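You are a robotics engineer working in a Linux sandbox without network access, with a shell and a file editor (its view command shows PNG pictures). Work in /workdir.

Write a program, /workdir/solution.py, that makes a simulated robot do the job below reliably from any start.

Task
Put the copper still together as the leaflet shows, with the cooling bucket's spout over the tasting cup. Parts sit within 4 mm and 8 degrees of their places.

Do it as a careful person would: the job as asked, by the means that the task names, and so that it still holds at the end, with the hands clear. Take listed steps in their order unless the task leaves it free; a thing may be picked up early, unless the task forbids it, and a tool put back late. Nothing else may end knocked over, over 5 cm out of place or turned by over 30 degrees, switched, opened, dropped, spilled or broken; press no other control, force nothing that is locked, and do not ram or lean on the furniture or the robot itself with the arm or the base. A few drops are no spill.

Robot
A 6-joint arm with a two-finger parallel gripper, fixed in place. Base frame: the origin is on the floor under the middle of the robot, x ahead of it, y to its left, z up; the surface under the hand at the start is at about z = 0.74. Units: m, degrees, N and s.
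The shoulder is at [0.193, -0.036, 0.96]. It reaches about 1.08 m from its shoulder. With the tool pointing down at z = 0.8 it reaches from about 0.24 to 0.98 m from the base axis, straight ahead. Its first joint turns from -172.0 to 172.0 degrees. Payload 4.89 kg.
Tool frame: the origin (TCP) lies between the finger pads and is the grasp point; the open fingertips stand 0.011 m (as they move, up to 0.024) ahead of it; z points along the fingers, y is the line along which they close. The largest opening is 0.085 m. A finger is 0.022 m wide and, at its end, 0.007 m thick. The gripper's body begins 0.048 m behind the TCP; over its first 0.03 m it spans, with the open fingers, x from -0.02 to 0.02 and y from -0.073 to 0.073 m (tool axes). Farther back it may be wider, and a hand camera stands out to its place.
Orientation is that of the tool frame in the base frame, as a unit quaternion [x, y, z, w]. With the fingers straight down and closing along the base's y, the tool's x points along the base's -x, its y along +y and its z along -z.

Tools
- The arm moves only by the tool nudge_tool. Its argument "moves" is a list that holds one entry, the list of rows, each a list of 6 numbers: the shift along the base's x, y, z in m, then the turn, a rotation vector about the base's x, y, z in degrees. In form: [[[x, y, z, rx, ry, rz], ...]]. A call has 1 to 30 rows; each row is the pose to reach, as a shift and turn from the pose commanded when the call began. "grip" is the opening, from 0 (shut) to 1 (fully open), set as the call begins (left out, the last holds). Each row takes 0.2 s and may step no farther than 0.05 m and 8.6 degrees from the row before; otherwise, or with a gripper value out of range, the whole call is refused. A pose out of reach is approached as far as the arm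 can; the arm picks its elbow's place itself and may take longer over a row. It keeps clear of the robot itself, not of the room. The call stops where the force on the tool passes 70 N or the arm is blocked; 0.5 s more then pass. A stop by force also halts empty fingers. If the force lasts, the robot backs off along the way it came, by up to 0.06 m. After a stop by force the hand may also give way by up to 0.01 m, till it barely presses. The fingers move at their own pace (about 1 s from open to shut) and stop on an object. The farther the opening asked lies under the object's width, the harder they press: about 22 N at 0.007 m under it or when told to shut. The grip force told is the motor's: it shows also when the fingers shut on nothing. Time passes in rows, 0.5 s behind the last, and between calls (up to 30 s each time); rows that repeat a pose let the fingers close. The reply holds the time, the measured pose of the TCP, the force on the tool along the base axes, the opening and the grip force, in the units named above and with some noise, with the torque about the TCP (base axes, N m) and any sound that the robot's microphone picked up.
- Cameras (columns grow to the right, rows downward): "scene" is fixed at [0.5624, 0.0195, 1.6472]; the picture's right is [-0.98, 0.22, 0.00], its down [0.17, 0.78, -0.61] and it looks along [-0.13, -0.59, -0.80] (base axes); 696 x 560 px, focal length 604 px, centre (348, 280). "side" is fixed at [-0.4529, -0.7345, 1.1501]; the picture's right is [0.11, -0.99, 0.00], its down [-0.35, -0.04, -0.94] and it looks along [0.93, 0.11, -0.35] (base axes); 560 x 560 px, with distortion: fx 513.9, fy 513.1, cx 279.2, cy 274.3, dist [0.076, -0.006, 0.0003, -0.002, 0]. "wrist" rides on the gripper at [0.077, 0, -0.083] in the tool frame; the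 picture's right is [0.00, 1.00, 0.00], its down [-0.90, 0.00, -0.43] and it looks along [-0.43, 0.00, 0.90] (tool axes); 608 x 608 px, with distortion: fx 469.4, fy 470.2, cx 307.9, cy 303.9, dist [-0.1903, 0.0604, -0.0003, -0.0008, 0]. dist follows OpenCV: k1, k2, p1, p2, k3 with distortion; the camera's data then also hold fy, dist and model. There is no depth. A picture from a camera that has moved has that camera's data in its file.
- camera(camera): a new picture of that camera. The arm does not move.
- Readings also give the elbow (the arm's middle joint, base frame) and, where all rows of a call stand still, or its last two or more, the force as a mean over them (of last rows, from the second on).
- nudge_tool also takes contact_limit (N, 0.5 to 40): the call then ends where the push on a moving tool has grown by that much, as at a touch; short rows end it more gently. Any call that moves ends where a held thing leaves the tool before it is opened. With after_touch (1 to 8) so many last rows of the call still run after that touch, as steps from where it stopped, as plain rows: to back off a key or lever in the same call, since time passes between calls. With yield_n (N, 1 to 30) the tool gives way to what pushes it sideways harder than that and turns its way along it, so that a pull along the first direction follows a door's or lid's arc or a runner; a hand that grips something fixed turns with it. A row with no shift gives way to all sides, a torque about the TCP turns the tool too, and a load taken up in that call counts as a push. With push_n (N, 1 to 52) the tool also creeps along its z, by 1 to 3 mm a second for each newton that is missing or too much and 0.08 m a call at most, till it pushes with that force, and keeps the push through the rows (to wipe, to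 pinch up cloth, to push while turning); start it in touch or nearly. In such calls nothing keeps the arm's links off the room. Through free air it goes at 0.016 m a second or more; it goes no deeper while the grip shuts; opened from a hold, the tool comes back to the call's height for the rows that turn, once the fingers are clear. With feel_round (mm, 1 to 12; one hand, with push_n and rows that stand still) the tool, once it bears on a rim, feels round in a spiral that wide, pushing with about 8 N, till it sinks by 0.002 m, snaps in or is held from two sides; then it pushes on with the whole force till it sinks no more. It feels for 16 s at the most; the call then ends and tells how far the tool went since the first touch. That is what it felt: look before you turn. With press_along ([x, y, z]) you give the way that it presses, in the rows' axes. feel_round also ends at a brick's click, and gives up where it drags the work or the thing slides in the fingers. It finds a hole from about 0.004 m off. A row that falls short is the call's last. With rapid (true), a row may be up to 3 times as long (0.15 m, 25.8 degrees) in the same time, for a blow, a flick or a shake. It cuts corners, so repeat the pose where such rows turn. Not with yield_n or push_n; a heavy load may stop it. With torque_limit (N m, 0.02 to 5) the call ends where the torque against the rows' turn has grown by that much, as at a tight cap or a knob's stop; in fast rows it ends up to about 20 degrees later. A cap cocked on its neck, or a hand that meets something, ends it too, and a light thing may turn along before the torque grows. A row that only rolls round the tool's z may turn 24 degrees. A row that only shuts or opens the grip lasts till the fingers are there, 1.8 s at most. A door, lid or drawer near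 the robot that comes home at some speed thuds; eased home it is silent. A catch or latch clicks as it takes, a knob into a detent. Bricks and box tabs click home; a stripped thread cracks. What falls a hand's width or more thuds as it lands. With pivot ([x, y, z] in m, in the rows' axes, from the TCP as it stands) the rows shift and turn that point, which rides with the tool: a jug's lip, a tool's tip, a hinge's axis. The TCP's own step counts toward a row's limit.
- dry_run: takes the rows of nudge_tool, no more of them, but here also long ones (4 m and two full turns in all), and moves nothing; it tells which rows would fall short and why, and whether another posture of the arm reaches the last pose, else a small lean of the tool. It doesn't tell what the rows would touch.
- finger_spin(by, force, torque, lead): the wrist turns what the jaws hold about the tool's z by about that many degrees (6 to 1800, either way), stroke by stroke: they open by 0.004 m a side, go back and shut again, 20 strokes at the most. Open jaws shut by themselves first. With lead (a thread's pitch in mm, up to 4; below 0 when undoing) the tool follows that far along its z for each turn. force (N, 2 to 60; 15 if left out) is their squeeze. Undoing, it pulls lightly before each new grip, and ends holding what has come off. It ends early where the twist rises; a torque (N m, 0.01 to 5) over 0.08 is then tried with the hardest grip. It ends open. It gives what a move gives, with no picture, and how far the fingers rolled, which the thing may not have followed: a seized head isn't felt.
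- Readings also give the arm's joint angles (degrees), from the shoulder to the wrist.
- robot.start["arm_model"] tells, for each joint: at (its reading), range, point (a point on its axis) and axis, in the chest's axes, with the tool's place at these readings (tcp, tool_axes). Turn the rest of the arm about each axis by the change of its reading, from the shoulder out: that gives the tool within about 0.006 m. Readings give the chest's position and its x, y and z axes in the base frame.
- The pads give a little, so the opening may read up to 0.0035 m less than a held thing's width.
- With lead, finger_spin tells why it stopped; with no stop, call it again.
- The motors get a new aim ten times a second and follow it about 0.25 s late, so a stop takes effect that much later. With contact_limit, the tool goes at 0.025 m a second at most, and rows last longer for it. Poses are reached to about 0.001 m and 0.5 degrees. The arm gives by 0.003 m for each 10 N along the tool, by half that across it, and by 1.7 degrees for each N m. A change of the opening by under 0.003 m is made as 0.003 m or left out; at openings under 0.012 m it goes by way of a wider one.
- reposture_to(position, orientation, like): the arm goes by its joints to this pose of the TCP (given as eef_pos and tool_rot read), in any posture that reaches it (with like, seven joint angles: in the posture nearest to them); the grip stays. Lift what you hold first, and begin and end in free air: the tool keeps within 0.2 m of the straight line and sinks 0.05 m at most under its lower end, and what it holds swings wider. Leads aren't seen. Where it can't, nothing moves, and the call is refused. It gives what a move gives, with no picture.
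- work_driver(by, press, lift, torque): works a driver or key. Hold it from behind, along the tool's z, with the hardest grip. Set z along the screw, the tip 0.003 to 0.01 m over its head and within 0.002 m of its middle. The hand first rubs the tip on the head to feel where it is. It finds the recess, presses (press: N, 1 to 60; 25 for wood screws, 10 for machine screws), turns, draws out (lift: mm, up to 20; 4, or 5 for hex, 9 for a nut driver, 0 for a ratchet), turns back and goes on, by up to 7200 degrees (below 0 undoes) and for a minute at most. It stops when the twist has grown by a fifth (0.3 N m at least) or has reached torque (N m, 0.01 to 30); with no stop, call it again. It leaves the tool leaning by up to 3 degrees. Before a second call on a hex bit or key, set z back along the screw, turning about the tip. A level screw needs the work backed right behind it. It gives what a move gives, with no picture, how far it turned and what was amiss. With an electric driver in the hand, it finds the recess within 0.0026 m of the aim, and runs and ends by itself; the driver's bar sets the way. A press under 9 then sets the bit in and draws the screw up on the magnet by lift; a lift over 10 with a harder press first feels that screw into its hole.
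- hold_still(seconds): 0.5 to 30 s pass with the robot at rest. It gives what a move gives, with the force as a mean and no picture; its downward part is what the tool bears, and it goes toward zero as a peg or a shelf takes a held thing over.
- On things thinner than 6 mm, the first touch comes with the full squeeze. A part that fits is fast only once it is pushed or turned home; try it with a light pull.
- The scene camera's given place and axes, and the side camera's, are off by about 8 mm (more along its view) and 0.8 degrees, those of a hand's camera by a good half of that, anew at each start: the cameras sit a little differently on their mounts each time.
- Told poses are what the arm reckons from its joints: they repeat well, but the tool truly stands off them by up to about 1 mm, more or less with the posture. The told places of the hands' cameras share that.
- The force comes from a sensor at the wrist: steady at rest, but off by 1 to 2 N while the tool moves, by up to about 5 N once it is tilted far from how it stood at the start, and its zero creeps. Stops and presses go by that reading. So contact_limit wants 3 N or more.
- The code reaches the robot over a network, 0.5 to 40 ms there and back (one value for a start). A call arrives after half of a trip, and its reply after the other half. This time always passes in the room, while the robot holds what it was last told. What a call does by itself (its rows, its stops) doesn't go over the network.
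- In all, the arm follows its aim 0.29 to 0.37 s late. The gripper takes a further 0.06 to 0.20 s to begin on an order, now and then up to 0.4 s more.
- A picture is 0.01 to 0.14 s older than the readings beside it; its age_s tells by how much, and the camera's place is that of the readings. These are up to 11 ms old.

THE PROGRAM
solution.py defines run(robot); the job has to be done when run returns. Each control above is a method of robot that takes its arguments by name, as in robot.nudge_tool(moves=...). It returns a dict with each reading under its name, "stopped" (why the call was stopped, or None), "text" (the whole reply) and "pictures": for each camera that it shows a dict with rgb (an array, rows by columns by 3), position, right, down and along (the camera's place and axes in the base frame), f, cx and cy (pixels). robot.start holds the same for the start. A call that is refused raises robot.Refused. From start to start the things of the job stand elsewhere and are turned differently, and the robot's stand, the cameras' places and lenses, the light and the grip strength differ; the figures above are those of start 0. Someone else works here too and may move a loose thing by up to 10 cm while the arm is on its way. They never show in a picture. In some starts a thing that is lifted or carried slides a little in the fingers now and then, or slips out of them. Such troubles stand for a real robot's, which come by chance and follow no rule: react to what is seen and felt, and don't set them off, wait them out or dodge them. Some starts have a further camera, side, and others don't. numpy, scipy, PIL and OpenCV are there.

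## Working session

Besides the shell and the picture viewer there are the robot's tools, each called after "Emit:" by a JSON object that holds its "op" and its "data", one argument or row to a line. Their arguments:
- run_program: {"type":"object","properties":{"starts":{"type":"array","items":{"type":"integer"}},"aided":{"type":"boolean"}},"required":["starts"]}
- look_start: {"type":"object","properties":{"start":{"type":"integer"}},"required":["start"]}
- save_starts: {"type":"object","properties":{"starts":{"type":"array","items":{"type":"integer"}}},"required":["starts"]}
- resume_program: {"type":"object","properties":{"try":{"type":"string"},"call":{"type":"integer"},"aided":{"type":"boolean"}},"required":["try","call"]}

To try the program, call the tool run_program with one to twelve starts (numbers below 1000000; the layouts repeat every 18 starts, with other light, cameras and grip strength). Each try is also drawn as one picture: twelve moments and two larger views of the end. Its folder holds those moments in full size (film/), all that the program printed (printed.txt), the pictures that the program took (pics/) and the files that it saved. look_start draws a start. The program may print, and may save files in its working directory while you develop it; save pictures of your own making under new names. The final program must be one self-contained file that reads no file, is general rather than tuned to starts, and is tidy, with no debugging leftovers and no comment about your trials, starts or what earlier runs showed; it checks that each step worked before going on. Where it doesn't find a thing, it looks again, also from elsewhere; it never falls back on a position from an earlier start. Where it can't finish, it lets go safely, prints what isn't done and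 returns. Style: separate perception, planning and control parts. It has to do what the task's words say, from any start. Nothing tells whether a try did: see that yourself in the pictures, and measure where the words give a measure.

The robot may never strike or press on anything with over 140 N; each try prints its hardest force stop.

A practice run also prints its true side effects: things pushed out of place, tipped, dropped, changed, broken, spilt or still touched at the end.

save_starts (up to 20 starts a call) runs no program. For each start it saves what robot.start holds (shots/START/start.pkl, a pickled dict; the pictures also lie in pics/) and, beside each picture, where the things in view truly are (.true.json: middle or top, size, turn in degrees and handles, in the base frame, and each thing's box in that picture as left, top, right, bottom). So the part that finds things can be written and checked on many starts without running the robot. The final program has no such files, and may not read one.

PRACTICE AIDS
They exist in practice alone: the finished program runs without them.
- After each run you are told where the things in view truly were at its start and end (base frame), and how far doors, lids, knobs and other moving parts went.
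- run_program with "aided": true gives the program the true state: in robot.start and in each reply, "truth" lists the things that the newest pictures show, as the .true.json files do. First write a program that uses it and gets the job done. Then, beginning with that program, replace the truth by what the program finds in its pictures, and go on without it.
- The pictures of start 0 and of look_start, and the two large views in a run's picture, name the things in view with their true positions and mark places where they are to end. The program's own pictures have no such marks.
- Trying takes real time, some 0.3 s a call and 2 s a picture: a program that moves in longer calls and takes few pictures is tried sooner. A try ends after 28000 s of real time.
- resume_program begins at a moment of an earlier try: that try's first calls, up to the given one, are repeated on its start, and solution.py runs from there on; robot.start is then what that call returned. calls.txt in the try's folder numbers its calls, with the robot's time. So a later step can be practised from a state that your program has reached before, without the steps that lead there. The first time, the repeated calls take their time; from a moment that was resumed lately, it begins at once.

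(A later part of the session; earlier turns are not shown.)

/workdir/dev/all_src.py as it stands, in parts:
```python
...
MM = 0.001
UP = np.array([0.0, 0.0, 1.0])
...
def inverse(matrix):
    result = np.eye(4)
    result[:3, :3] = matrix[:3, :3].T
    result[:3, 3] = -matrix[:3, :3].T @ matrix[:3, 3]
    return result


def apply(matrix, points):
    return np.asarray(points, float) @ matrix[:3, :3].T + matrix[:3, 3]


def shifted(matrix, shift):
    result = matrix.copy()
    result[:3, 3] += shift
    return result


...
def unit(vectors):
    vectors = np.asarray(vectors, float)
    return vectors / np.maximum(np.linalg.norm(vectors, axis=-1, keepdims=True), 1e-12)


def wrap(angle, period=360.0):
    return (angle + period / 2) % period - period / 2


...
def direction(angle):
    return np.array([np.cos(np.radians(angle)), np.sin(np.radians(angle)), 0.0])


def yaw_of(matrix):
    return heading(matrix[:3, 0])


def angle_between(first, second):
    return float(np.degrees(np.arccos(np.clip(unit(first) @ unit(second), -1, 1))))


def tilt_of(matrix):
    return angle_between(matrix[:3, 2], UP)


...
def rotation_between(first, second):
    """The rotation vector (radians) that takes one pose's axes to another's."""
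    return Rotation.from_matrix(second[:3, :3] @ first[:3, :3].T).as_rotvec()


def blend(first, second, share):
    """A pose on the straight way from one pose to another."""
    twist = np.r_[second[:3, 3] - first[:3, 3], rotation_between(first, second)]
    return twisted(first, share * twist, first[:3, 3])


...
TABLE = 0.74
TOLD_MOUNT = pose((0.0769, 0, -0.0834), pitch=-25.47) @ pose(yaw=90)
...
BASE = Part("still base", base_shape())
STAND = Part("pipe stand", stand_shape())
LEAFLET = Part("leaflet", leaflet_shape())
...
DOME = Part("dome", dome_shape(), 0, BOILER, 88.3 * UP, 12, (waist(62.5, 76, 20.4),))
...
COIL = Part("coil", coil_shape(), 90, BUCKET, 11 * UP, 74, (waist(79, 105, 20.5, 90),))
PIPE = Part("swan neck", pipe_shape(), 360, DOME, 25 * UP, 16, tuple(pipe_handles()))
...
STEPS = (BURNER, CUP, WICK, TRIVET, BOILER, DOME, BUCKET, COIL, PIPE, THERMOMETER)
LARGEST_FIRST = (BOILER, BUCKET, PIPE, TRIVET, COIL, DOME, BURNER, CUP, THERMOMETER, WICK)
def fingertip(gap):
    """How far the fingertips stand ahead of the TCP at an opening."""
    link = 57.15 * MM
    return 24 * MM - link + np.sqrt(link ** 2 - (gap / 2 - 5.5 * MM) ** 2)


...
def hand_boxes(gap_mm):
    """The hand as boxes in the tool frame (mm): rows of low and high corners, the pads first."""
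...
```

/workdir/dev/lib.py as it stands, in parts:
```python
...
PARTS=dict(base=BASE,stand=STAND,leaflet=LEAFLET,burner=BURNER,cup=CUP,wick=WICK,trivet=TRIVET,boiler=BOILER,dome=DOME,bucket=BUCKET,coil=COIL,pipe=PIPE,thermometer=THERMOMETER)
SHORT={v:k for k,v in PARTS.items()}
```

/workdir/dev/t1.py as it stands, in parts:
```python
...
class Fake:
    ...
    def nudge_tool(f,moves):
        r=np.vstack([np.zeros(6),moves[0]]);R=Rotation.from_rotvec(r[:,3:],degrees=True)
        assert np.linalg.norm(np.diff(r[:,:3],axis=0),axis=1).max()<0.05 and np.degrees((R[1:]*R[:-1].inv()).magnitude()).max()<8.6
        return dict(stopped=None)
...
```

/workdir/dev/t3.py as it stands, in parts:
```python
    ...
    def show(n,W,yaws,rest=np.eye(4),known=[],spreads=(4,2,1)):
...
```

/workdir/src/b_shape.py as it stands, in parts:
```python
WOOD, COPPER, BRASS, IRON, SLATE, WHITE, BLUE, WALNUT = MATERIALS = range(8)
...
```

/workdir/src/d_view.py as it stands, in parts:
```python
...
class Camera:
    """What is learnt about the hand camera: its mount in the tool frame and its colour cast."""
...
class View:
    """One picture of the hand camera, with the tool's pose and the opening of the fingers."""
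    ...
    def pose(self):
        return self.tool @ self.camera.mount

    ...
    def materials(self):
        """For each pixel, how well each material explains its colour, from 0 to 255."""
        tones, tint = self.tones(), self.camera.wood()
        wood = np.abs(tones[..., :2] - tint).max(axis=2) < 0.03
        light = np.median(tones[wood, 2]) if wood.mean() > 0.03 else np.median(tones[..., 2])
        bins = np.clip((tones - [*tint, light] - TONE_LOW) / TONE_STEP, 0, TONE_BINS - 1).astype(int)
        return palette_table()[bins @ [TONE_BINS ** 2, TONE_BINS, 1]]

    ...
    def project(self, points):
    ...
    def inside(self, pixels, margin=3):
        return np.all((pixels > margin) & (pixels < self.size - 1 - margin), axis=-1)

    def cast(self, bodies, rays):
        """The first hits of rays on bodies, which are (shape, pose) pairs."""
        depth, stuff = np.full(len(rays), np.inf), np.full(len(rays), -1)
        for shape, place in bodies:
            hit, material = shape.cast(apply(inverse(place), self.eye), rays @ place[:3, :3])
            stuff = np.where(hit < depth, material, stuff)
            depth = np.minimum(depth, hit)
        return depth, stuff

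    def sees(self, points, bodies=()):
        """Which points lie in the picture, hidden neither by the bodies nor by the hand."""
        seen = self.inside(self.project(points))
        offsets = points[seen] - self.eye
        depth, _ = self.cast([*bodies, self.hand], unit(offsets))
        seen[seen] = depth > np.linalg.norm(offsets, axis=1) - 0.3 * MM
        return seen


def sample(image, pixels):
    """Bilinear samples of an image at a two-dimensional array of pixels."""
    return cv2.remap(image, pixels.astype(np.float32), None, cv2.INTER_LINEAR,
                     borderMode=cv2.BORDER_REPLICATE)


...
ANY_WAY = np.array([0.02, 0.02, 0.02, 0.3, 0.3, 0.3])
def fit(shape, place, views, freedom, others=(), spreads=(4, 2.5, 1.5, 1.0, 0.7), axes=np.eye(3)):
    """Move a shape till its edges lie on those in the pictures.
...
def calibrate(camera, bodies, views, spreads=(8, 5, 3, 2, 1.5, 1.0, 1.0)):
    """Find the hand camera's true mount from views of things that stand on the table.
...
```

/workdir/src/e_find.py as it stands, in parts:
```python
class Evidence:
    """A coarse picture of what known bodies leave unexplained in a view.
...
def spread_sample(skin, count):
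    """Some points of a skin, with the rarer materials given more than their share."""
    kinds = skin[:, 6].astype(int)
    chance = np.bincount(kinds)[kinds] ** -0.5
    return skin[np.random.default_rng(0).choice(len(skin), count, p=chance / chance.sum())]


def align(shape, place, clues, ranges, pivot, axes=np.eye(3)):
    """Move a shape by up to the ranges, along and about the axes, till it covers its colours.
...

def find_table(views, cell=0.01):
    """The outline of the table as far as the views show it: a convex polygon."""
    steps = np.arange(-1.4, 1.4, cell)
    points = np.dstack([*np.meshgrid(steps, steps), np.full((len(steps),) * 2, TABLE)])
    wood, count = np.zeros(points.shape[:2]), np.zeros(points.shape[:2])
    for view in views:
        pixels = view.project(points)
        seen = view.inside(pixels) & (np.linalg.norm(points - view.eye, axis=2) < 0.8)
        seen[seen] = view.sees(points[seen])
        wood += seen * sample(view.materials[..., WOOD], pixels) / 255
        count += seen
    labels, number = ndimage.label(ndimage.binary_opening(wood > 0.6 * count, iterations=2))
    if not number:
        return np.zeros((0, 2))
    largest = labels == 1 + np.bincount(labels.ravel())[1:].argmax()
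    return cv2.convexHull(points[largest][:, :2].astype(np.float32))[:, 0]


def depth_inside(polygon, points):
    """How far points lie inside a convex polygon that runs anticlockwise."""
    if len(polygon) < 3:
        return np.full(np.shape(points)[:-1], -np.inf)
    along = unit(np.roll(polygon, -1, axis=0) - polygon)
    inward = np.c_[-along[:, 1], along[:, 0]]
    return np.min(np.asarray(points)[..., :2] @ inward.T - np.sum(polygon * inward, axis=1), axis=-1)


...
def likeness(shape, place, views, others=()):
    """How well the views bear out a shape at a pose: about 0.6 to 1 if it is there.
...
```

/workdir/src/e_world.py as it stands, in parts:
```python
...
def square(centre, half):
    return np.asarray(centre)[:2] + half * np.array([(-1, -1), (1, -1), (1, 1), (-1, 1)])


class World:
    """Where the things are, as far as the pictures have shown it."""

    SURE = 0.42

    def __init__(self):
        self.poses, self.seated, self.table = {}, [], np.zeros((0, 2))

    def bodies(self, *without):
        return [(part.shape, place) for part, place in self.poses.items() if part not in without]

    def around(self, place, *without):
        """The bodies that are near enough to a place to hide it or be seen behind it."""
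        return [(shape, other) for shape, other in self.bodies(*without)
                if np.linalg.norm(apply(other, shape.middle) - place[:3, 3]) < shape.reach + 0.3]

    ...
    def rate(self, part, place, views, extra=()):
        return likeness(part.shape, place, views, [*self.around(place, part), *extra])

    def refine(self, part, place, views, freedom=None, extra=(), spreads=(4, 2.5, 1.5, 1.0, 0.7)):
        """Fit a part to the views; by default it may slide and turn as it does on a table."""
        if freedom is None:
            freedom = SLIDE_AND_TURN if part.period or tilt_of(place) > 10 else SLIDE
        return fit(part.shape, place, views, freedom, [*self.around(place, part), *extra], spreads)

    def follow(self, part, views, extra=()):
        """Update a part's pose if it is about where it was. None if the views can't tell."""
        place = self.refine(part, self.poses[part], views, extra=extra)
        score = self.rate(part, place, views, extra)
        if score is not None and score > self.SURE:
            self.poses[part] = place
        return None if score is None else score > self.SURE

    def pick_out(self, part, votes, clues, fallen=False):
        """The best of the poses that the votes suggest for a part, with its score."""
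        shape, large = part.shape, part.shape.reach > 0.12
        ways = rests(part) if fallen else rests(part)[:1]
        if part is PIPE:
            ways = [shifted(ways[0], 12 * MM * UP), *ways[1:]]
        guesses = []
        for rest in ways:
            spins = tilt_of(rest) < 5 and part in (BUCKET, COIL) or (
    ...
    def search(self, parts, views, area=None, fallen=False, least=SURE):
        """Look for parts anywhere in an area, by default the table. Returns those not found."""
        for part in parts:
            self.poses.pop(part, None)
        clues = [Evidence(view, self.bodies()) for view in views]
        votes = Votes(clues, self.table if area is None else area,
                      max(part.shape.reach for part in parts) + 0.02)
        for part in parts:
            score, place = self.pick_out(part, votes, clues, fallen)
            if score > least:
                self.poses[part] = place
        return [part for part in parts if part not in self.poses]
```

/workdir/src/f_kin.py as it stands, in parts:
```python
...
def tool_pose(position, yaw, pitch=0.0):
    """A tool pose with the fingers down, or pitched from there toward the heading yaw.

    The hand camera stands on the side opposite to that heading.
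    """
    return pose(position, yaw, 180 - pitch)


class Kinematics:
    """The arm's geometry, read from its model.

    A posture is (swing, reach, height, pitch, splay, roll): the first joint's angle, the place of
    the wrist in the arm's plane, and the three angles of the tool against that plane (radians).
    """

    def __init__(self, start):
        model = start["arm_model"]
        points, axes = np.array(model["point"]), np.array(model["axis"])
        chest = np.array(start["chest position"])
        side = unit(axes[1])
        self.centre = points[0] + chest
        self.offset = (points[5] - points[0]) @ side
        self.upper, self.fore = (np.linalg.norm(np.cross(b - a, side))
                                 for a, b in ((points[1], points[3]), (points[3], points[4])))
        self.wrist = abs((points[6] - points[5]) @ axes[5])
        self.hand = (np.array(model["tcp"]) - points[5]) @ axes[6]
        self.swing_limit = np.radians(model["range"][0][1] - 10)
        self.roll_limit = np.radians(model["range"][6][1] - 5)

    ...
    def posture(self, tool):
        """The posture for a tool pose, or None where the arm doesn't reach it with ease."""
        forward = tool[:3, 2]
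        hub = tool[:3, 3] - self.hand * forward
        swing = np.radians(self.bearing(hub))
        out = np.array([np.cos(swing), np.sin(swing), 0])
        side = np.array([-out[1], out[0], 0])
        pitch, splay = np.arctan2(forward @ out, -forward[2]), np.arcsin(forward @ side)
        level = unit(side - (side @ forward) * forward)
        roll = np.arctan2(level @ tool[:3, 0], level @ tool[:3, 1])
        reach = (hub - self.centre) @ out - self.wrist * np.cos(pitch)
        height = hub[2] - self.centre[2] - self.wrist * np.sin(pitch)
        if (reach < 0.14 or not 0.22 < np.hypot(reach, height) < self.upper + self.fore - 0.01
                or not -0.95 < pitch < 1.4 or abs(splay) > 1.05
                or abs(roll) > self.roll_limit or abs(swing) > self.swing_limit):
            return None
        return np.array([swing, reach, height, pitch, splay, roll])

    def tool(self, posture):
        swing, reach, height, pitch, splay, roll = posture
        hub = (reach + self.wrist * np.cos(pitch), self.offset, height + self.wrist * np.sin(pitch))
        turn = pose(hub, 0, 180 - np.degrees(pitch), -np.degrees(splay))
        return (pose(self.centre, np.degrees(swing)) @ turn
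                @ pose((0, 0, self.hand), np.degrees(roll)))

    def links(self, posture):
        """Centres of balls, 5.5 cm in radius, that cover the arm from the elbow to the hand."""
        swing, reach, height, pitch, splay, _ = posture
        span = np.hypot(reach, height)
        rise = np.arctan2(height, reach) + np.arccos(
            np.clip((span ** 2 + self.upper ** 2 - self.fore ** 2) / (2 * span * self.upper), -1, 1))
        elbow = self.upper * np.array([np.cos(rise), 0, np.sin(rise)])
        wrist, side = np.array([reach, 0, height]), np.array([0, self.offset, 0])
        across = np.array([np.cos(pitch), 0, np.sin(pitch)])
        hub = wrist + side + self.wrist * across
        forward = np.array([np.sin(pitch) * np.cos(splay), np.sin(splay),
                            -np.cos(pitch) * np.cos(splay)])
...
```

```bash
cd /workdir; python - <<'E'
s=open('src/e_find.py').read()
old=s[s.index("def find_table"):s.index("def depth_inside")]
new='''class TableMap:
    """The outline of the table, a convex polygon, as far as the views have shown it."""

    def __init__(self):
        steps = np.arange(-1.4, 1.4, 0.01)
        self.points = np.dstack([*np.meshgrid(steps, steps), np.full((len(steps),) * 2, TABLE)])
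        self.balance, self.outline = np.zeros(self.points.shape[:2]), np.zeros((0, 2))

    def add(self, view):
        pixels = view.project(self.points)
        seen = view.inside(pixels) & (np.linalg.norm(self.points - view.eye, axis=2) < 0.8)
        seen[seen] = view.sees(self.points[seen])
        self.balance += seen * (sample(view.materials[..., WOOD], pixels) / 255 - 0.6)
        labels, number = ndimage.label(ndimage.binary_opening(self.balance > 0, iterations=2))
        if number:
            largest = labels == 1 + np.bincount(labels.ravel())[1:].argmax()
            self.outline = cv2.convexHull(self.points[largest][:, :2].astype(np.float32))[:, 0]


'''
s=s.replace(old,new)
open('src/e_find.py','w').write(s)
s=open('src/e_world.py').read()
s=s.replace("{}, [], np.zeros((0, 2))","{}, [], TableMap()").replace("self.table if area is None","self.table.outline if area is None")
s=s.replace('''    def pick_out(''','''    def follow_base(self, views, extra=()):
        """Update the pose of the base and, with it, those of the parts seated on it."""
        before = self.poses[BASE]
        found = self.follow(BASE, views, extra)
        self.carry_along(before)
        return found

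    def carry_along(self, before):
        for part in self.seated:
            self.poses[part] = self.poses[BASE] @ inverse(before) @ self.poses[part]

    def sits(self, part):
        """Whether a part is in its seat."""
        place, seat = self.poses[part], self.seat(part)
        turn = wrap(yaw_of(place) - yaw_of(seat), part.period) if part.period > 90 else 0.0
        offset = place[:3, 3] - seat[:3, 3]
        return (np.hypot(*offset[:2]) < 3.2 * MM and abs(offset[2]) < 2.2 * MM
                and tilt_of(place) < 5 and abs(turn) < 5)

    def pick_out(''')
open('src/e_world.py','w').write(s)

s=open('src/f_kin.py').read()
old=s[s.index('        if (reach < 0.14'):s.index('    def tool(self')]
new='''        return np.array([swing, reach, height, pitch, splay, roll])

    def strain(self, posture):
        """A cost for a posture that is infinite where the arm doesn't reach it with ease."""
        swing, reach, height, pitch, splay, roll = posture
        span = np.hypot(reach, height)
        if (reach < 0.14 or not 0.22 < span < self.span or not -0.95 < pitch < 1.4
                or abs(splay) > 1.05 or abs(roll) > self.roll_limit
                or abs(swing) > self.swing_limit):
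            return np.inf
        return np.exp((span - self.span) / 0.015) + splay ** 2 + 0.04 * roll ** 2

    def raised(self, posture, level):
        """The posture with the TCP at least at a level, drawn in if it wouldn't reach there."""
        result = posture.copy()
        result[2] += max(level - self.tool(posture)[2, 3], 0.0)
        result[1] = min(result[1], np.sqrt(max(self.span ** 2 - result[2] ** 2, 0.02)))
        return result

'''
s=s.replace(old,new)
s=s.replace('''        """The posture for a tool pose, or None where the arm doesn't reach it with ease."""\n''','')
s=s.replace("        self.wrist = abs(","        self.span = self.upper + self.fore - 0.01\n        self.wrist = abs(")
s=s.replace('''class Kinematics:''','''def backed(tool, distance):
    return shifted(tool, -distance * tool[:3, 2])


class Kinematics:''')
open('src/f_kin.py','w').write(s)
E
cat > src/g_plan.py <<'E'
OPEN = 0.085
PLAY = 0.016
APPROACH = (0.0, 0.02, 0.045, 0.08, 0.13)


def box_distances(boxes, points, far):
    """For each box, how far the nearest point is from it; negative if one lies inside."""
    points = points[np.all((points > boxes[:, :3].min(axis=0) - far)
                           & (points < boxes[:, 3:].max(axis=0) + far), axis=1)]
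    beyond = np.maximum(boxes[:, :3] - points[:, None], points[:, None] - boxes[:, 3:])
    outside = np.sqrt(np.sum(np.maximum(beyond, 0) ** 2, axis=2))
    return np.min(outside + np.minimum(beyond.max(axis=2), 0), axis=0, initial=far)


def hand_at(gap):
    return hand_boxes(round(min(gap, OPEN) / MM)) * MM


def lowest_corners(boxes, tool):
    return tool[2, 3] + np.minimum(boxes[:, :3] * tool[2, :3], boxes[:, 3:] * tool[2, :3]).sum(axis=1)


@lru_cache(maxsize=None)
def grasps(part):
    """The tool poses in a part's frame that pinch a handle, with their widths and costs."""
    holds, widths, costs = [], [], []
    for handle in part.handles:
        line = np.linspace(handle.start, handle.end, 21) * MM
        length, tip = np.linalg.norm(line[-1] - line[0]), fingertip(handle.width * MM)
        for closing in map(unit, handle.closings):
            down = unit(closing[2] * closing - UP)
            for angle in range(-180, 180, 10):
                forward = Rotation.from_rotvec(angle * closing, degrees=True).apply(down)
                axes = np.c_[np.cross(closing, forward), closing, forward]
                for depth in (-2, 0, 2, 4, 7, 10, 14, 19):
                    for side in (0, -4, 4):
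                        middle = np.array([side * MM, 0, tip - depth * MM])
                        x, _, z = ((line - line[10]) @ axes + middle).T
                        on_pad = (np.abs(x) < 10 * MM) & (z < tip - MM) & (z > tip - 36 * MM)
                        touch = length * on_pad.mean()
                        if touch < 4 * MM:
                            continue
                        hold = pose(line[10] - axes @ middle)
                        hold[:3, :3] = axes
                        holds.append(hold)
                        widths.append(handle.width * MM)
                        costs.append(5 * np.exp(-touch / (5 * MM)) + 0.05 * abs(side)
                                     + 2.5 * np.exp((z[on_pad].mean() - tip) / (4 * MM)))
    return np.array(holds), np.array(widths), np.array(costs)


def fits_hand(part, hold, width):
    """Whether the hand, open and shut, keeps clear of the part that it pinches."""
    points = apply(inverse(hold), part.shape.cloud)
    return all(box_distances(hand_at(gap), points, 0.01).min() > 0
               for gap in (width + 2.5 * MM, width + PLAY))


def copies(period):
    return np.array([pose(yaw=angle) for angle in range(0, 360, period or 15)])


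def slant(tools):
    """A cost for tools that don't point straight down."""
    return (np.degrees(np.arccos(np.clip(-tools[..., 2, 2], -1, 1))) / 25) ** 2


class Space:
    """The room that the arm has among some bodies."""

    FAR, TIGHT = 0.03, 3.5 * MM

    def __init__(self, kinematics, bodies):
        self.kinematics, self.bodies = kinematics, bodies
        self.clouds = [(apply(place, shape.middle), shape.reach, apply(place, shape.cloud))
                       for shape, place in bodies]
        self.tree = cKDTree(np.vstack([np.zeros((1, 3)), *(cloud for *_, cloud in self.clouds)]))

    def room(self, tool, gap, load=None):
        """The least clearance of the arm, the hand and its load, which is points in the tool frame.

        The pads, whose place is known best, count as farther off than they are.
        """
        boxes, centre = hand_at(gap), apply(tool, (0.02, 0, -0.06))
        near = [cloud for middle, reach, cloud in self.clouds
                if np.linalg.norm(middle - centre) < reach + 0.16]
        hand = np.minimum(lowest_corners(boxes, tool) - TABLE, box_distances(
            boxes, apply(inverse(tool), np.vstack([np.zeros((1, 3)), *near])), self.FAR))
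        hand[:2] *= 2
        links = self.kinematics.links(self.kinematics.posture(tool))
        room = min(hand.min(), self.distance(links, 0.06 + self.FAR) - 0.06)
        return room if load is None else min(room, self.distance(apply(tool, load), self.FAR))

    def distance(self, points, far):
        return min(self.tree.query(points, distance_upper_bound=far)[0].min(), far,
                   points[:, 2].min() - TABLE)

    def strain(self, tool):
        return self.kinematics.strain(self.kinematics.posture(tool))

    def stations(self, tool, width, rise):
        """Where the hand comes by, and how open, as it comes or goes empty and with its load."""
        yield from ((backed(tool, distance), width + PLAY) for distance in APPROACH)
        yield from ((shifted(tool, lift * UP), width) for lift in np.linspace(0, rise, 4))

    def best_tool(self, tools, width, rise, bound=np.inf, extra=0.0):
        """Of tool poses at which to take or leave a part, the best one's cost and index."""
        cheap = extra + slant(tools) + [self.strain(tool) for tool in tools]
        best = (bound, None)
        for index in np.argsort(cheap):
            if cheap[index] >= best[0]:
                break
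            cost = cheap[index]
            for tool, gap in self.stations(tools[index], width, rise):
                room = self.room(tool, gap) if np.isfinite(self.strain(tool)) else 0.0
                cost = max(cost, cheap[index] + 4 * np.exp(-room / (5 * MM))
                           if room > self.TIGHT else np.inf)
                if cost >= best[0]:
                    break
            else:
                best = (cost, index)
        return best

    def plan_move(self, part, place, goals):
        """The best way to bring a part to one of the goals: the hold, its width and the goal."""
        holds, widths, costs = grasps(part)
        turns = copies(part.period)
        takes, leaves = place @ turns @ holds[:, None], goals @ holds[:, None]
        leave_floor = slant(leaves).min(axis=1)
        floor = costs + slant(takes).min(axis=1) + leave_floor
        best, plan, tries = 18.0, None, 0
        for index in np.argsort(floor):
            if floor[index] >= best or tries > 25:
                break
            width = widths[index]
            if (not any(np.isfinite(self.strain(tool)) for tool in takes[index])
                    or not fits_hand(part, holds[index], width)):
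                continue
            tries += plan is not None
            take, turn = self.best_tool(takes[index], width, 0.04,
                                        best - costs[index] - leave_floor[index])
            if turn is None:
                continue
            leave, goal = self.best_tool(leaves[index], width, part.depth * MM + 0.03,
                                         best - costs[index] - take)
            if goal is not None:
                best = costs[index] + take + leave
                plan = turns[turn] @ holds[index], width, goals[goal] @ inverse(turns[turn])
        return plan

    def route(self, start, goal, gap, load=None):
        """Postures that lead up from one tool pose, over all that is in the way and down to another."""
        arm = self.kinematics
        first, last = arm.posture(start), arm.posture(goal)
        ends = [self.room(tool, gap, load) for tool in (start, goal)]
        far = np.linalg.norm(start[:2, 3] - goal[:2, 3]) > 0.08

        def clear(begin, end, margin, floor=TABLE - 1):
            for posture in np.linspace(begin, end, 2 + int(arm.effort(begin, end) / 0.015)):
                tool = arm.tool(posture)
                lowest = min(lowest_corners(hand_at(gap), tool).min(),
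                             np.inf if load is None else apply(tool, load)[:, 2].min())
                if lowest < floor or self.room(tool, gap, load) < margin:
                    return False
            return True

        for level in np.arange(min(start[2, 3], goal[2, 3]), 1.3, 0.02):
            up, over = arm.raised(first, level), arm.raised(last, level)
            if (clear(up, over, 0.02, TABLE + 0.12 * far)
                    and clear(first, up, min(ends[0] - MM, 2 * MM))
                    and clear(over, last, min(ends[1] - MM, 2 * MM))):
                return [first, up, over, last]
        return None

    def viewpoints(self, targets, distance, count, hiders, eyes=(), gap=OPEN, load=None):
        """Tool poses from which the camera sees some points, from sides as different as may be."""
        middle, options = targets.mean(axis=0), []
        for yaw in range(0, 360, 30):
            for pitch in (-10, 5, 20, 35):
                tool = tool_pose((0, 0, 0), yaw, pitch)
                camera = tool @ TOLD_MOUNT
                eye = middle - distance * unit(camera[:3, 2] - 0.15 * camera[:3, 1])
                tool[:3, 3] = eye - camera[:3, 3]
                strain = self.strain(tool)
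                if np.isfinite(strain) and self.room(tool, gap, load) > 0.025:
                    depth, _ = cast(hiders, eye, unit(targets - eye))
                    hidden = np.mean(depth < np.linalg.norm(targets - eye, axis=1))
                    options.append((80 * hidden + 10 * (strain + slant(tool)), eye, tool))
        eyes, chosen = list(eyes), []
        while options and len(chosen) < count:
            _, eye, tool = options.pop(np.argmin([
                cost - min([50, *(angle_between(eye - middle, other - middle) for other in eyes)])
                for cost, eye, _ in options]))
            eyes.append(eye)
            chosen.append(tool)
        return sorted(chosen, key=lambda tool: self.kinematics.posture(tool)[5])


def survey_stations(kinematics, rings, pitch):
    """Tool poses high over the table, in rings around the robot."""
    for radius in rings:
        for angle in np.arange(-150, 150, np.degrees(0.26 / (radius + 0.1))):
            tool = tool_pose((kinematics.centre + radius * direction(angle)) * (1, 1, 0)
                             + (TABLE + 0.37) * UP, angle, pitch)
            if np.isfinite(kinematics.strain(kinematics.posture(tool))):
                yield tool


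E
cat > src/h_arm.py <<'E'
# ======================================================================================
# Control
# ======================================================================================

class Mishap(Exception):
    """A step didn't go as planned and has to be begun again."""


class Stuck(Exception):
    """The job can't go on."""


class Arm:
    """The robot's motions and readings."""

    STRIDE = 0.034

    def __init__(self, robot):
        self.robot, self.camera, self.kinematics = robot, Camera(), Kinematics(robot.start)
        self.read(robot.start)

    def read(self, reply):
        self.tool = pose(reply["eef_pos"])
        self.tool[:3, :3] = Rotation.from_quat(reply["tool_rot"]).as_matrix()
        self.gap, self.squeeze = reply["finger_gap"], reply["finger_force"]
        self.force = np.array(reply["contact_force"], float)

    def look(self):
        view = View(self.robot.camera(camera="wrist")["pictures"]["wrist"], self.camera, self.gap)
        self.tool = view.tool
        return view

    def run(self, tools, **options):
        """Go through tool poses. Returns why the robot stopped, if it did."""
        for batch in np.array_split(np.array(tools), 1 + (len(tools) - 1) // 30):
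            rows = [[*(tool[:3, 3] - self.tool[:3, 3]),
                     *np.degrees(rotation_between(self.tool, tool))] for tool in batch]
            reply = self.robot.nudge_tool(moves=[np.round(rows, 5).tolist()], **options)
            self.read(reply)
            if reply["stopped"]:
                return reply["stopped"]
        return None

    def glide(self, way, effort, stride=STRIDE):
        """Follow a way, a function from 0..1 to tool poses, starting and stopping gently."""
        pieces = 1 + int(effort / stride / 17)
        steps = np.linspace(0, 1, 3 + int(1.5 * effort / stride / pieces))[1:]
        shares = [*(steps ** 2 * (3 - 2 * steps)), 1.0]
        for piece in range(pieces):
            stopped = self.run([way((piece + share) / pieces) for share in shares])
            if stopped:
                raise Mishap(stopped)

    def travel(self, route):
        for begin, end in zip(route, route[1:]):
            effort = self.kinematics.effort(begin, end)
            if effort > 0.5 * MM:
                self.glide(lambda share: self.kinematics.tool(begin + share * (end - begin)), effort)

    def line(self, goal, stride=0.02):
        start = self.tool
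        effort = max(np.linalg.norm(goal[:3, 3] - start[:3, 3]),
                     0.3 * np.linalg.norm(rotation_between(start, goal)))
        self.glide(lambda share: blend(start, goal, share), effort, stride)

    def feel(self, goal, stride, limit):
        """Go slowly in a straight line, stopping at a touch. Returns whether it stopped."""
        count = 1 + int(np.linalg.norm(goal[:3, 3] - self.tool[:3, 3]) / stride)
        tools = [blend(self.tool, goal, share) for share in np.linspace(0, 1, count + 1)[1:]]
        return self.run(tools + [goal], contact_limit=limit) is not None

    def grip(self, gap):
        self.run([self.tool] * 3, grip=float(np.clip(gap / OPEN, 0, 1)))


E
cat > src/i_job.py <<'E'
@dataclass
class Load:
    """A part in the hand: the tool's pose in the part's frame and the width that is pinched."""

    part: Part
    hold: np.ndarray
    width: float

    def body(self, tool):
        return self.part.shape, tool @ inverse(self.hold)

    def points(self):
        return apply(inverse(self.hold), self.part.shape.cloud[::7])


class Job:
    """The assembly, step by step."""

    ATTEMPTS = 8

    def __init__(self, robot):
        self.arm, self.world, self.load = Arm(robot), World(), None
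        self.world.table.add(View(robot.start["pictures"]["wrist"], self.arm.camera, self.arm.gap))

    # ---- Getting about ----

    def space(self, *without):
        return Space(self.arm.kinematics, self.world.bodies(*without))

    def travel(self, goal):
        route = self.space().route(self.arm.tool, goal, self.arm.gap,
                                   self.load and self.load.points())
        if route is None:
            raise Mishap("no free way")
        self.arm.travel(route)

    def open_wide(self):
        if self.arm.gap < OPEN - 5 * MM and self.space().room(self.arm.tool, OPEN) > 0.01:
            self.arm.grip(OPEN)

    # ---- Looking ----

    def survey(self, rings=(0.36, 0.58, 0.80), pitch=0):
        """Pictures from above of the whole table, whose outline grows with them."""
        kinematics, table, views = self.arm.kinematics, self.world.table, []
        stations = list(survey_stations(kinematics, rings, pitch))
        while True:
            here = kinematics.posture(self.arm.tool)
            wanted = [index for index, tool in enumerate(stations) if not views
                      or depth_inside(table.outline, apply(tool, (-0.08, 0, 0.3))) > -0.08]
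            if not wanted:
                return views
            self.travel(stations.pop(min(wanted, key=lambda index: kinematics.effort(
                here, kinematics.posture(stations[index])))))
            self.open_wide()
            views.append(self.arm.look())
            table.add(views[-1])

    def look_round(self, part, place, distance, count, known=()):
        """Pictures of a place from other sides than those of the known views."""
        targets, views = apply(place, spread_sample(part.shape.skin, 60)[:, :3]), []
        for tool in self.space().viewpoints(targets, distance, count, self.world.bodies(part),
                                            [view.eye for view in known]):
            self.travel(tool)
            self.open_wide()
            views.append(self.arm.look())
        return views

    def take_stock(self):
        """Find all the things on the table, and the hand camera's true mount."""
        world, camera = self.world, self.arm.camera
        views = self.survey()
        if world.search([BASE], views, least=0.25):
            views = self.survey((0.3, 0.47, 0.69), 15) + views
            if world.search([BASE], views, least=0.25):
                raise Stuck("the base is not to be seen")
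        world.poses[BASE], = calibrate(camera, world.bodies(), views, (12, 8, 5, 3, 2, 1.5, 1))
        world.search([LEAFLET, STAND], views, least=0.3)
        world.search(LARGEST_FIRST, views)
        near = self.look_round(BASE, world.poses[BASE], 0.33, 5)
        if not world.follow(BASE, near):
            self.find(BASE, near)
            views = []
        world.poses[BASE], = calibrate(camera, [(BASE.shape, world.poses[BASE])], views + near,
                                       (3, 2, 1.5, 1, 1))
        self.review(near)

    def find(self, part, views, last=None):
        """Look for a part that isn't where it was: in the views, around that place, everywhere."""
        world, views = self.world, list(views)
        last = world.poses.get(part) if last is None else last
        if last is not None:
            area = square(apply(last, part.shape.middle), 0.2)
            for more in (2, 3):
                world.poses[part] = last
                views += self.look_round(part, last, 0.4, more, views)
                if not (world.search([part], views, area) and
                        world.search([part], views, area, fallen=True)):
                    return
        for rings, pitch in (((0.36, 0.58, 0.80), 0), ((0.3, 0.47, 0.69), 15)):
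            views = self.survey(rings, pitch)
            if not (world.search([part], views) and world.search([part], views, fallen=True)):
                return
        raise Stuck(f"the {part.name} is not to be seen")

    def review(self, views):
        """Check the loose things that the views show. Returns whether one had been moved."""
        world, moved = self.world, False
        for part in [part for part in world.poses if part not in world.seated]:
            score = world.rate(part, world.poses[part], views)
            if score is not None and score < 0.15 and not world.follow(part, views):
                before = world.poses[BASE]
                self.find(part, views)
                world.carry_along(before)
                moved = True
        return moved

    # ---- Taking a part ----

    def plan(self, part):
        """How to take a part for its seat: the hold and its width."""
        world = self.world
        plan = self.space(part).plan_move(part, world.poses[part],
                                          world.seat(part) @ copies(part.period))
        if plan is None:
            raise Stuck(f"there is no way to take the {part.name}")
        return plan[:2]

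    def take(self, part):
        world, arm = self.world, self.arm
        if part not in world.poses:
            self.find(part, [])
        hold, width = self.plan(part)
        self.travel(backed(world.poses[part] @ hold, APPROACH[-1]))
        self.open_wide()
        views = [arm.look()]
        if self.review(views):
            raise Mishap("something has been moved")
        for distance in (APPROACH[2], 0.0):
            before = world.poses[part]
            if not world.follow(part, views):
                self.back_off()
                self.find(part, views[-1:])
                raise Mishap(f"the {part.name} wasn't there")
            if np.linalg.norm(world.poses[part][:3, 3] - before[:3, 3]) > 6 * MM:
                raise Mishap(f"the {part.name} has been moved")
            if distance:
                arm.grip(width + PLAY)
                arm.line(backed(world.poses[part] @ hold, distance))
                views.append(arm.look())
        tool = world.poses[part] @ hold
        arm.line(backed(tool, APPROACH[2] - 5 * MM))
        if arm.feel(tool, 4 * MM, 5) and np.linalg.norm(arm.tool[:3, 3] - tool[:3, 3]) > 2 * MM:
            raise Mishap(f"the fingers met something at the {part.name}")
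        arm.grip(width - 9 * MM)
        self.load = Load(part, inverse(world.poses[part]) @ arm.tool, width)
        self.check_grip()
        del world.poses[part]
        if not arm.feel(shifted(arm.tool, 0.01 * UP), 3 * MM, 25):
            arm.line(shifted(arm.tool, 0.03 * UP))
        self.measure_load(arm.look())

    def check_grip(self):
        load, arm = self.load, self.arm
        if arm.squeeze < 6 or not max(load.width - 6 * MM, MM) < arm.gap < load.width + 5 * MM:
            raise Mishap(f"the {load.part.name} is not in the fingers")

    def measure_load(self, view):
        """See how the part sits in the fingers."""
        self.check_grip()
        load, axes = self.load, view.tool[:3, :3]
        shape, place = load.body(view.tool)
        others = self.world.around(place)
        freedom = np.array([0.02, 0.004, 0.02, 0.1, 0.3, 0.1])
        options = [fit(shape, place, [view], freedom, others, (8, 5, 3, 2, 1.5, 1), axes)]
        scores = [likeness(shape, options[0], [view], others) or 0.0]
        if scores[0] < 0.55:
            slid = align(shape, place, [Evidence(view, others)],
                         np.array([0.015, 0, 0.015, 0, 0.8, 0]), load.hold[:3, 3], axes)
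            options.append(fit(shape, slid, [view], freedom, others, (8, 5, 3, 2, 1.5, 1), axes))
            scores.append(likeness(shape, options[1], [view], others) or 0.0)
        if max(scores) > 0.2:
            load.hold = inverse(options[np.argmax(scores)]) @ view.tool

    # ---- Seating a part ----

    def aim(self):
        """The tool pose that seats the load with the least turn of the hand."""
        load, world = self.load, self.world
        goals = world.seat(load.part) @ copies(load.part.period)
        tools = goals @ load.hold
        turns = [np.linalg.norm(rotation_between(self.arm.tool, tool)) for tool in tools]
        return tools, np.array(turns)

    def seat(self):
        world, arm, load = self.world, self.arm, self.load
        part = load.part
        tools, turns = self.aim()
        _, index = self.space().best_tool(tools, load.width, part.depth * MM + 0.03,
                                          extra=0.1 * turns)
        if index is None:
            raise Stuck(f"the {part.name} can't be seated as it is held")
        self.travel(shifted(tools[index], (part.depth * MM + 0.03) * UP))
        for height in (8 * MM, 4 * MM):
            view = arm.look()
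            self.measure_load(view)
            held = [load.body(view.tool)]
            world.follow_base([view], held)
            for host in {PIPE: (DOME, COIL)}.get(part, (part.host,)):
                if host is not BASE:
                    world.follow(host, [view], held)
            tools, turns = self.aim()
            tool = tools[turns.argmin()]
            arm.line(shifted(tool, (part.depth * MM + height) * UP))
        if not arm.feel(shifted(tool, 2.5 * MM * UP), 1.5 * MM, 4):
            arm.feel(shifted(tool, -2 * MM * UP), 0.6 * MM, 3)
        self.release()

    def release(self):
        arm, load = self.arm, self.load
        self.world.poses[load.part] = load.body(arm.tool)[1]
        self.load = None
        arm.grip(load.width + PLAY)
        self.back_off()

    def back_off(self):
        self.arm.line(backed(self.arm.tool, 0.1))

    def confirm(self, part):
        """Look at a part from two sides and tell whether it is in its seat."""
        world = self.world
        self.open_wide()
        views = [self.arm.look()]
        views += self.look_round(part, world.poses[part], 0.24, 1, views)
        world.follow_base(views)
        place = world.refine(part, world.seat(part) @ pose(
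            yaw=yaw_of(world.poses[part]) - yaw_of(world.seat(part))), views, ANY_WAY)
        if (world.rate(part, place, views) or 0.0) > world.SURE:
            world.poses[part] = place
        else:
            self.find(part, views)
        return world.sits(part)

    def recover(self):
        """Get the hand free and learn where the part that it held has gone."""
        load, arm = self.load, self.arm
        if load is None:
            return
        self.load = None
        self.world.poses[load.part] = last = load.body(arm.tool)[1]
        arm.grip(load.width + PLAY)
        self.back_off()
        self.find(load.part, [], shifted(last, (TABLE - last[2, 3]) * UP))

    def fit_in(self, part):
        for _ in range(self.ATTEMPTS):
            try:
                self.take(part)
                self.seat()
                if self.confirm(part):
                    self.world.seated.append(part)
                    return
            except Mishap as mishap:
                print(f"{part.name}: {mishap}")
                self.recover()
        raise Stuck(f"the {part.name} didn't go into its seat")

    def run(self):
        self.take_stock()
        for part in STEPS:
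            self.fit_in(part)


def run(robot):
    job = Job(robot)
    try:
        job.run()
    except (Stuck, Mishap) as reason:
        left = ", ".join(part.name for part in STEPS if part not in job.world.seated)
        print(f"Not finished: {reason}. Not in place: {left}.")
E
python - <<'E'
s=open('/workdir/src/f_kin.py').read()
s=s.replace('''    def tool(self, posture):''','''    @staticmethod
    def effort(begin, end):
        """The length of the way between two postures, with turns counted as lengths too."""
        swing, reach, height, pitch, splay, roll = np.abs(end - begin)
        shift = np.linalg.norm([swing * (max(begin[1], end[1]) + 0.2), reach, height])
        return max(shift + 0.25 * np.hypot(pitch, splay),
                   0.3 * (abs((end - begin)[0] - (end - begin)[5]) + np.hypot(pitch, splay)))

    def tool(self, posture):''')
open('/workdir/src/f_kin.py','w').write(s)
s=open('/workdir/src/d_view.py').read()
old=s[s.index("    def cast(self, bodies"):s.index("    def sees(")]
s=s.replace(old,'''    def cast(self, bodies, rays):
        return cast(bodies, self.eye, rays)

''')
open('/workdir/src/d_view.py','w').write(s)
s=open('/workdir/src/b_shape.py').read().rstrip()+'''


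def cast(bodies, eye, rays):
    """The first hits of rays on bodies, which are (shape, pose) pairs: distances and materials."""
    depth, stuff = np.full(len(rays), np.inf), np.full(len(rays), -1)
    for shape, place in bodies:
        hit, material = shape.cast(apply(inverse(place), eye), rays @ place[:3, :3])
        stuff = np.where(hit < depth, material, stuff)
        depth = np.minimum(depth, hit)
    return depth, stuff


'''
open('/workdir/src/b_shape.py','w').write(s)
E
cat > dev/t5.py <<'E'
exec(open('/workdir/dev/lib.py').read())
for k in map(int,sys.argv[1:]):
    start,shots,T=load(k);mt,Q=pickle.load(open(f'/workdir/data/fit{k}.pkl','rb'))
    K=Kinematics(start);w=World();w.poses={PARTS[n]:p for n,p in Q.items()};o=f'{k} ';t0=time.time()
    cur=pose(start['eef_pos']);cur[:3,:3]=Rotation.from_quat(start['tool_rot']).as_matrix()
    for p in STEPS:
        t=time.time();S=Space(K,w.bodies(p));pl=S.plan_move(p,w.poses[p],w.seat(p)@copies(p.period))
        if pl is None: o+=f'{SHORT[p][:4]} NONE ';w.poses[p]=w.seat(p);continue
        hold,wd,goal=pl;a,b=w.poses[p]@hold,goal@hold
        r1=Space(K,w.bodies()).route(cur,backed(a,0.13),0.085)
        L=Load(p,hold,wd);r2=S.route(shifted(a,0.04*UP),shifted(b,(p.depth*MM+0.03)*UP),wd,L.points())
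        o+=f"{SHORT[p][:4]} {180-tilt_of(a):.0f}/{min(S.room(a,wd+PLAY),S.room(a,wd))/MM:.0f}/{min(S.room(b,wd+PLAY),S.room(b,wd))/MM:.0f}{'' if r1 else ' R1!'}{'' if r2 else ' R2!'} "
        w.poses[p]=goal;cur=backed(b,0.1)
    print(o,f'{time.time()-t0:.0f}s',flush=True)
E
python dev/t5.py 18 19 20 21 22 23 24 25 26 > /tmp/o1 2>&1 & python dev/t5.py 27 28 29 30 31 32 33 34 35 >/tmp/o2 2>&1; wait; cat /tmp/o1 /tmp/o2
```

```text
18 burn 0/20/12 cup 0/26/11 wick 0/18/6 triv 0/30/21 boil 0/30/30 dome 0/30/30 buck 0/30/24 coil 0/30/16 pipe 0/30/30 ther 0/14/13  43s
19 burn 20/19/12 cup 0/24/11 wick 0/21/6 triv 0/30/21 boil 10/30/30 dome 0/30/30 buck 0/30/30 coil 30/30/15 pipe 10/30/30 ther 10/17/13  29s
20 burn 20/21/12 cup 0/26/11 wick 0/21/6 triv 0/30/21 boil 0/30/30 dome 0/30/30 buck 0/30/30 coil 0/30/16 pipe 0/30/30 ther 0/18/13  26s
21 burn 0/20/12 cup 0/26/11 wick 0/15/6 triv 0/30/21 boil 10/30/30 dome 30/30/30 buck 0/30/30 coil 0/30/16 pipe 0/30/30 ther 0/18/13  31s
22 burn 0/20/12 cup 0/26/11 wick 0/21/6 triv 0/30/21 boil 0/30/30 dome 0/30/30 buck 0/30/30 coil 0/30/16 pipe 0/30/30 ther 0/18/13  22s
23 burn 0/20/12 cup 0/26/11 wick 0/21/6 triv 0/30/21 boil 0/30/30 dome 0/30/30 buck 0/30/30 coil 0/30/16 pipe 0/30/30 ther 0/18/13  33s
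24 burn 0/20/12 cup 0/26/11 wick NONE triv 0/30/21 boil 30/30/30 dome 0/30/30 buck 0/30/30 coil 0/30/16 pipe 0/30/30 ther 0/18/13  20s
25 burn 0/20/12 cup 0/26/11 wick 0/21/6 triv 0/30/21 boil 0/30/30 dome 0/30/30 buck 0/30/30 coil 0/30/16 pipe 0/30/30 ther 0/18/13  21s
26 burn 10/19/12 cup 0/25/11 wick 0/21/6 triv 0/30/21 boil 20/30/30 dome 0/30/30 buck 20/30/28 coil 0/30/16 pipe 15/30/30 ther 0/18/13  29s
27 burn 10/21/12 cup 0/26/11 wick 0/14/6 triv 0/30/21 boil 10/30/30 dome 0/30/30 buck 0/30/30 coil 0/30/16 pipe 0/30/30 ther 0/16/13  32s
28 burn 0/20/12 cup 0/26/11 wick 0/16/6 triv 0/30/21 boil 10/30/30 dome 0/30/30 buck 0/30/30 coil 0/30/16 pipe 0/30/30 ther 0/18/13  27s
29 burn 0/20/12 cup 0/26/11 wick 0/19/6 triv 0/30/21 boil 0/30/30 dome 0/30/30 buck 0/30/30 coil 0/30/16 pipe 0/30/30 ther 0/18/13  31s
30 burn 0/20/12 cup 0/26/11 wick 0/21/6 triv 0/30/21 boil 10/30/30 dome 30/30/30 buck 0/30/30 coil 0/30/16 pipe 0/30/30 ther 0/13/14  31s
31 burn 0/20/12 cup 0/26/11 wick 0/21/6 triv 0/30/21 boil 20/30/30 dome 0/30/30 buck 0/30/30 coil 0/30/16 pipe 0/30/30 ther 0/16/13  34s
32 burn 0/20/12 cup 0/26/11 wick 0/21/6 triv 0/30/21 boil 0/30/30 dome 10/30/30 buck 0/19/30 coil 0/30/16 pipe 0/30/30 ther 0/18/13  29s
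33 burn 0/20/12 cup 0/26/11 wick 0/17/6 triv 0/30/21 boil 0/30/30 dome 0/30/30 buck 0/30/30 coil 0/30/16 pipe 0/30/30 ther 0/18/13  29s
34 burn 0/20/12 cup 0/26/11 wick 10/17/4 triv 0/30/21 boil 10/30/30 dome 10/30/30 buck 0/25/30 coil 0/30/16 pipe 0/30/30 ther 0/18/13  25s
35 burn 0/20/12 cup 0/26/11 wick 0/19/6 triv 0/30/21 boil 0/30/30 dome 10/30/30 buck 0/30/30 coil 0/30/16 pipe 0/30/30 ther 0/18/13  27s
```

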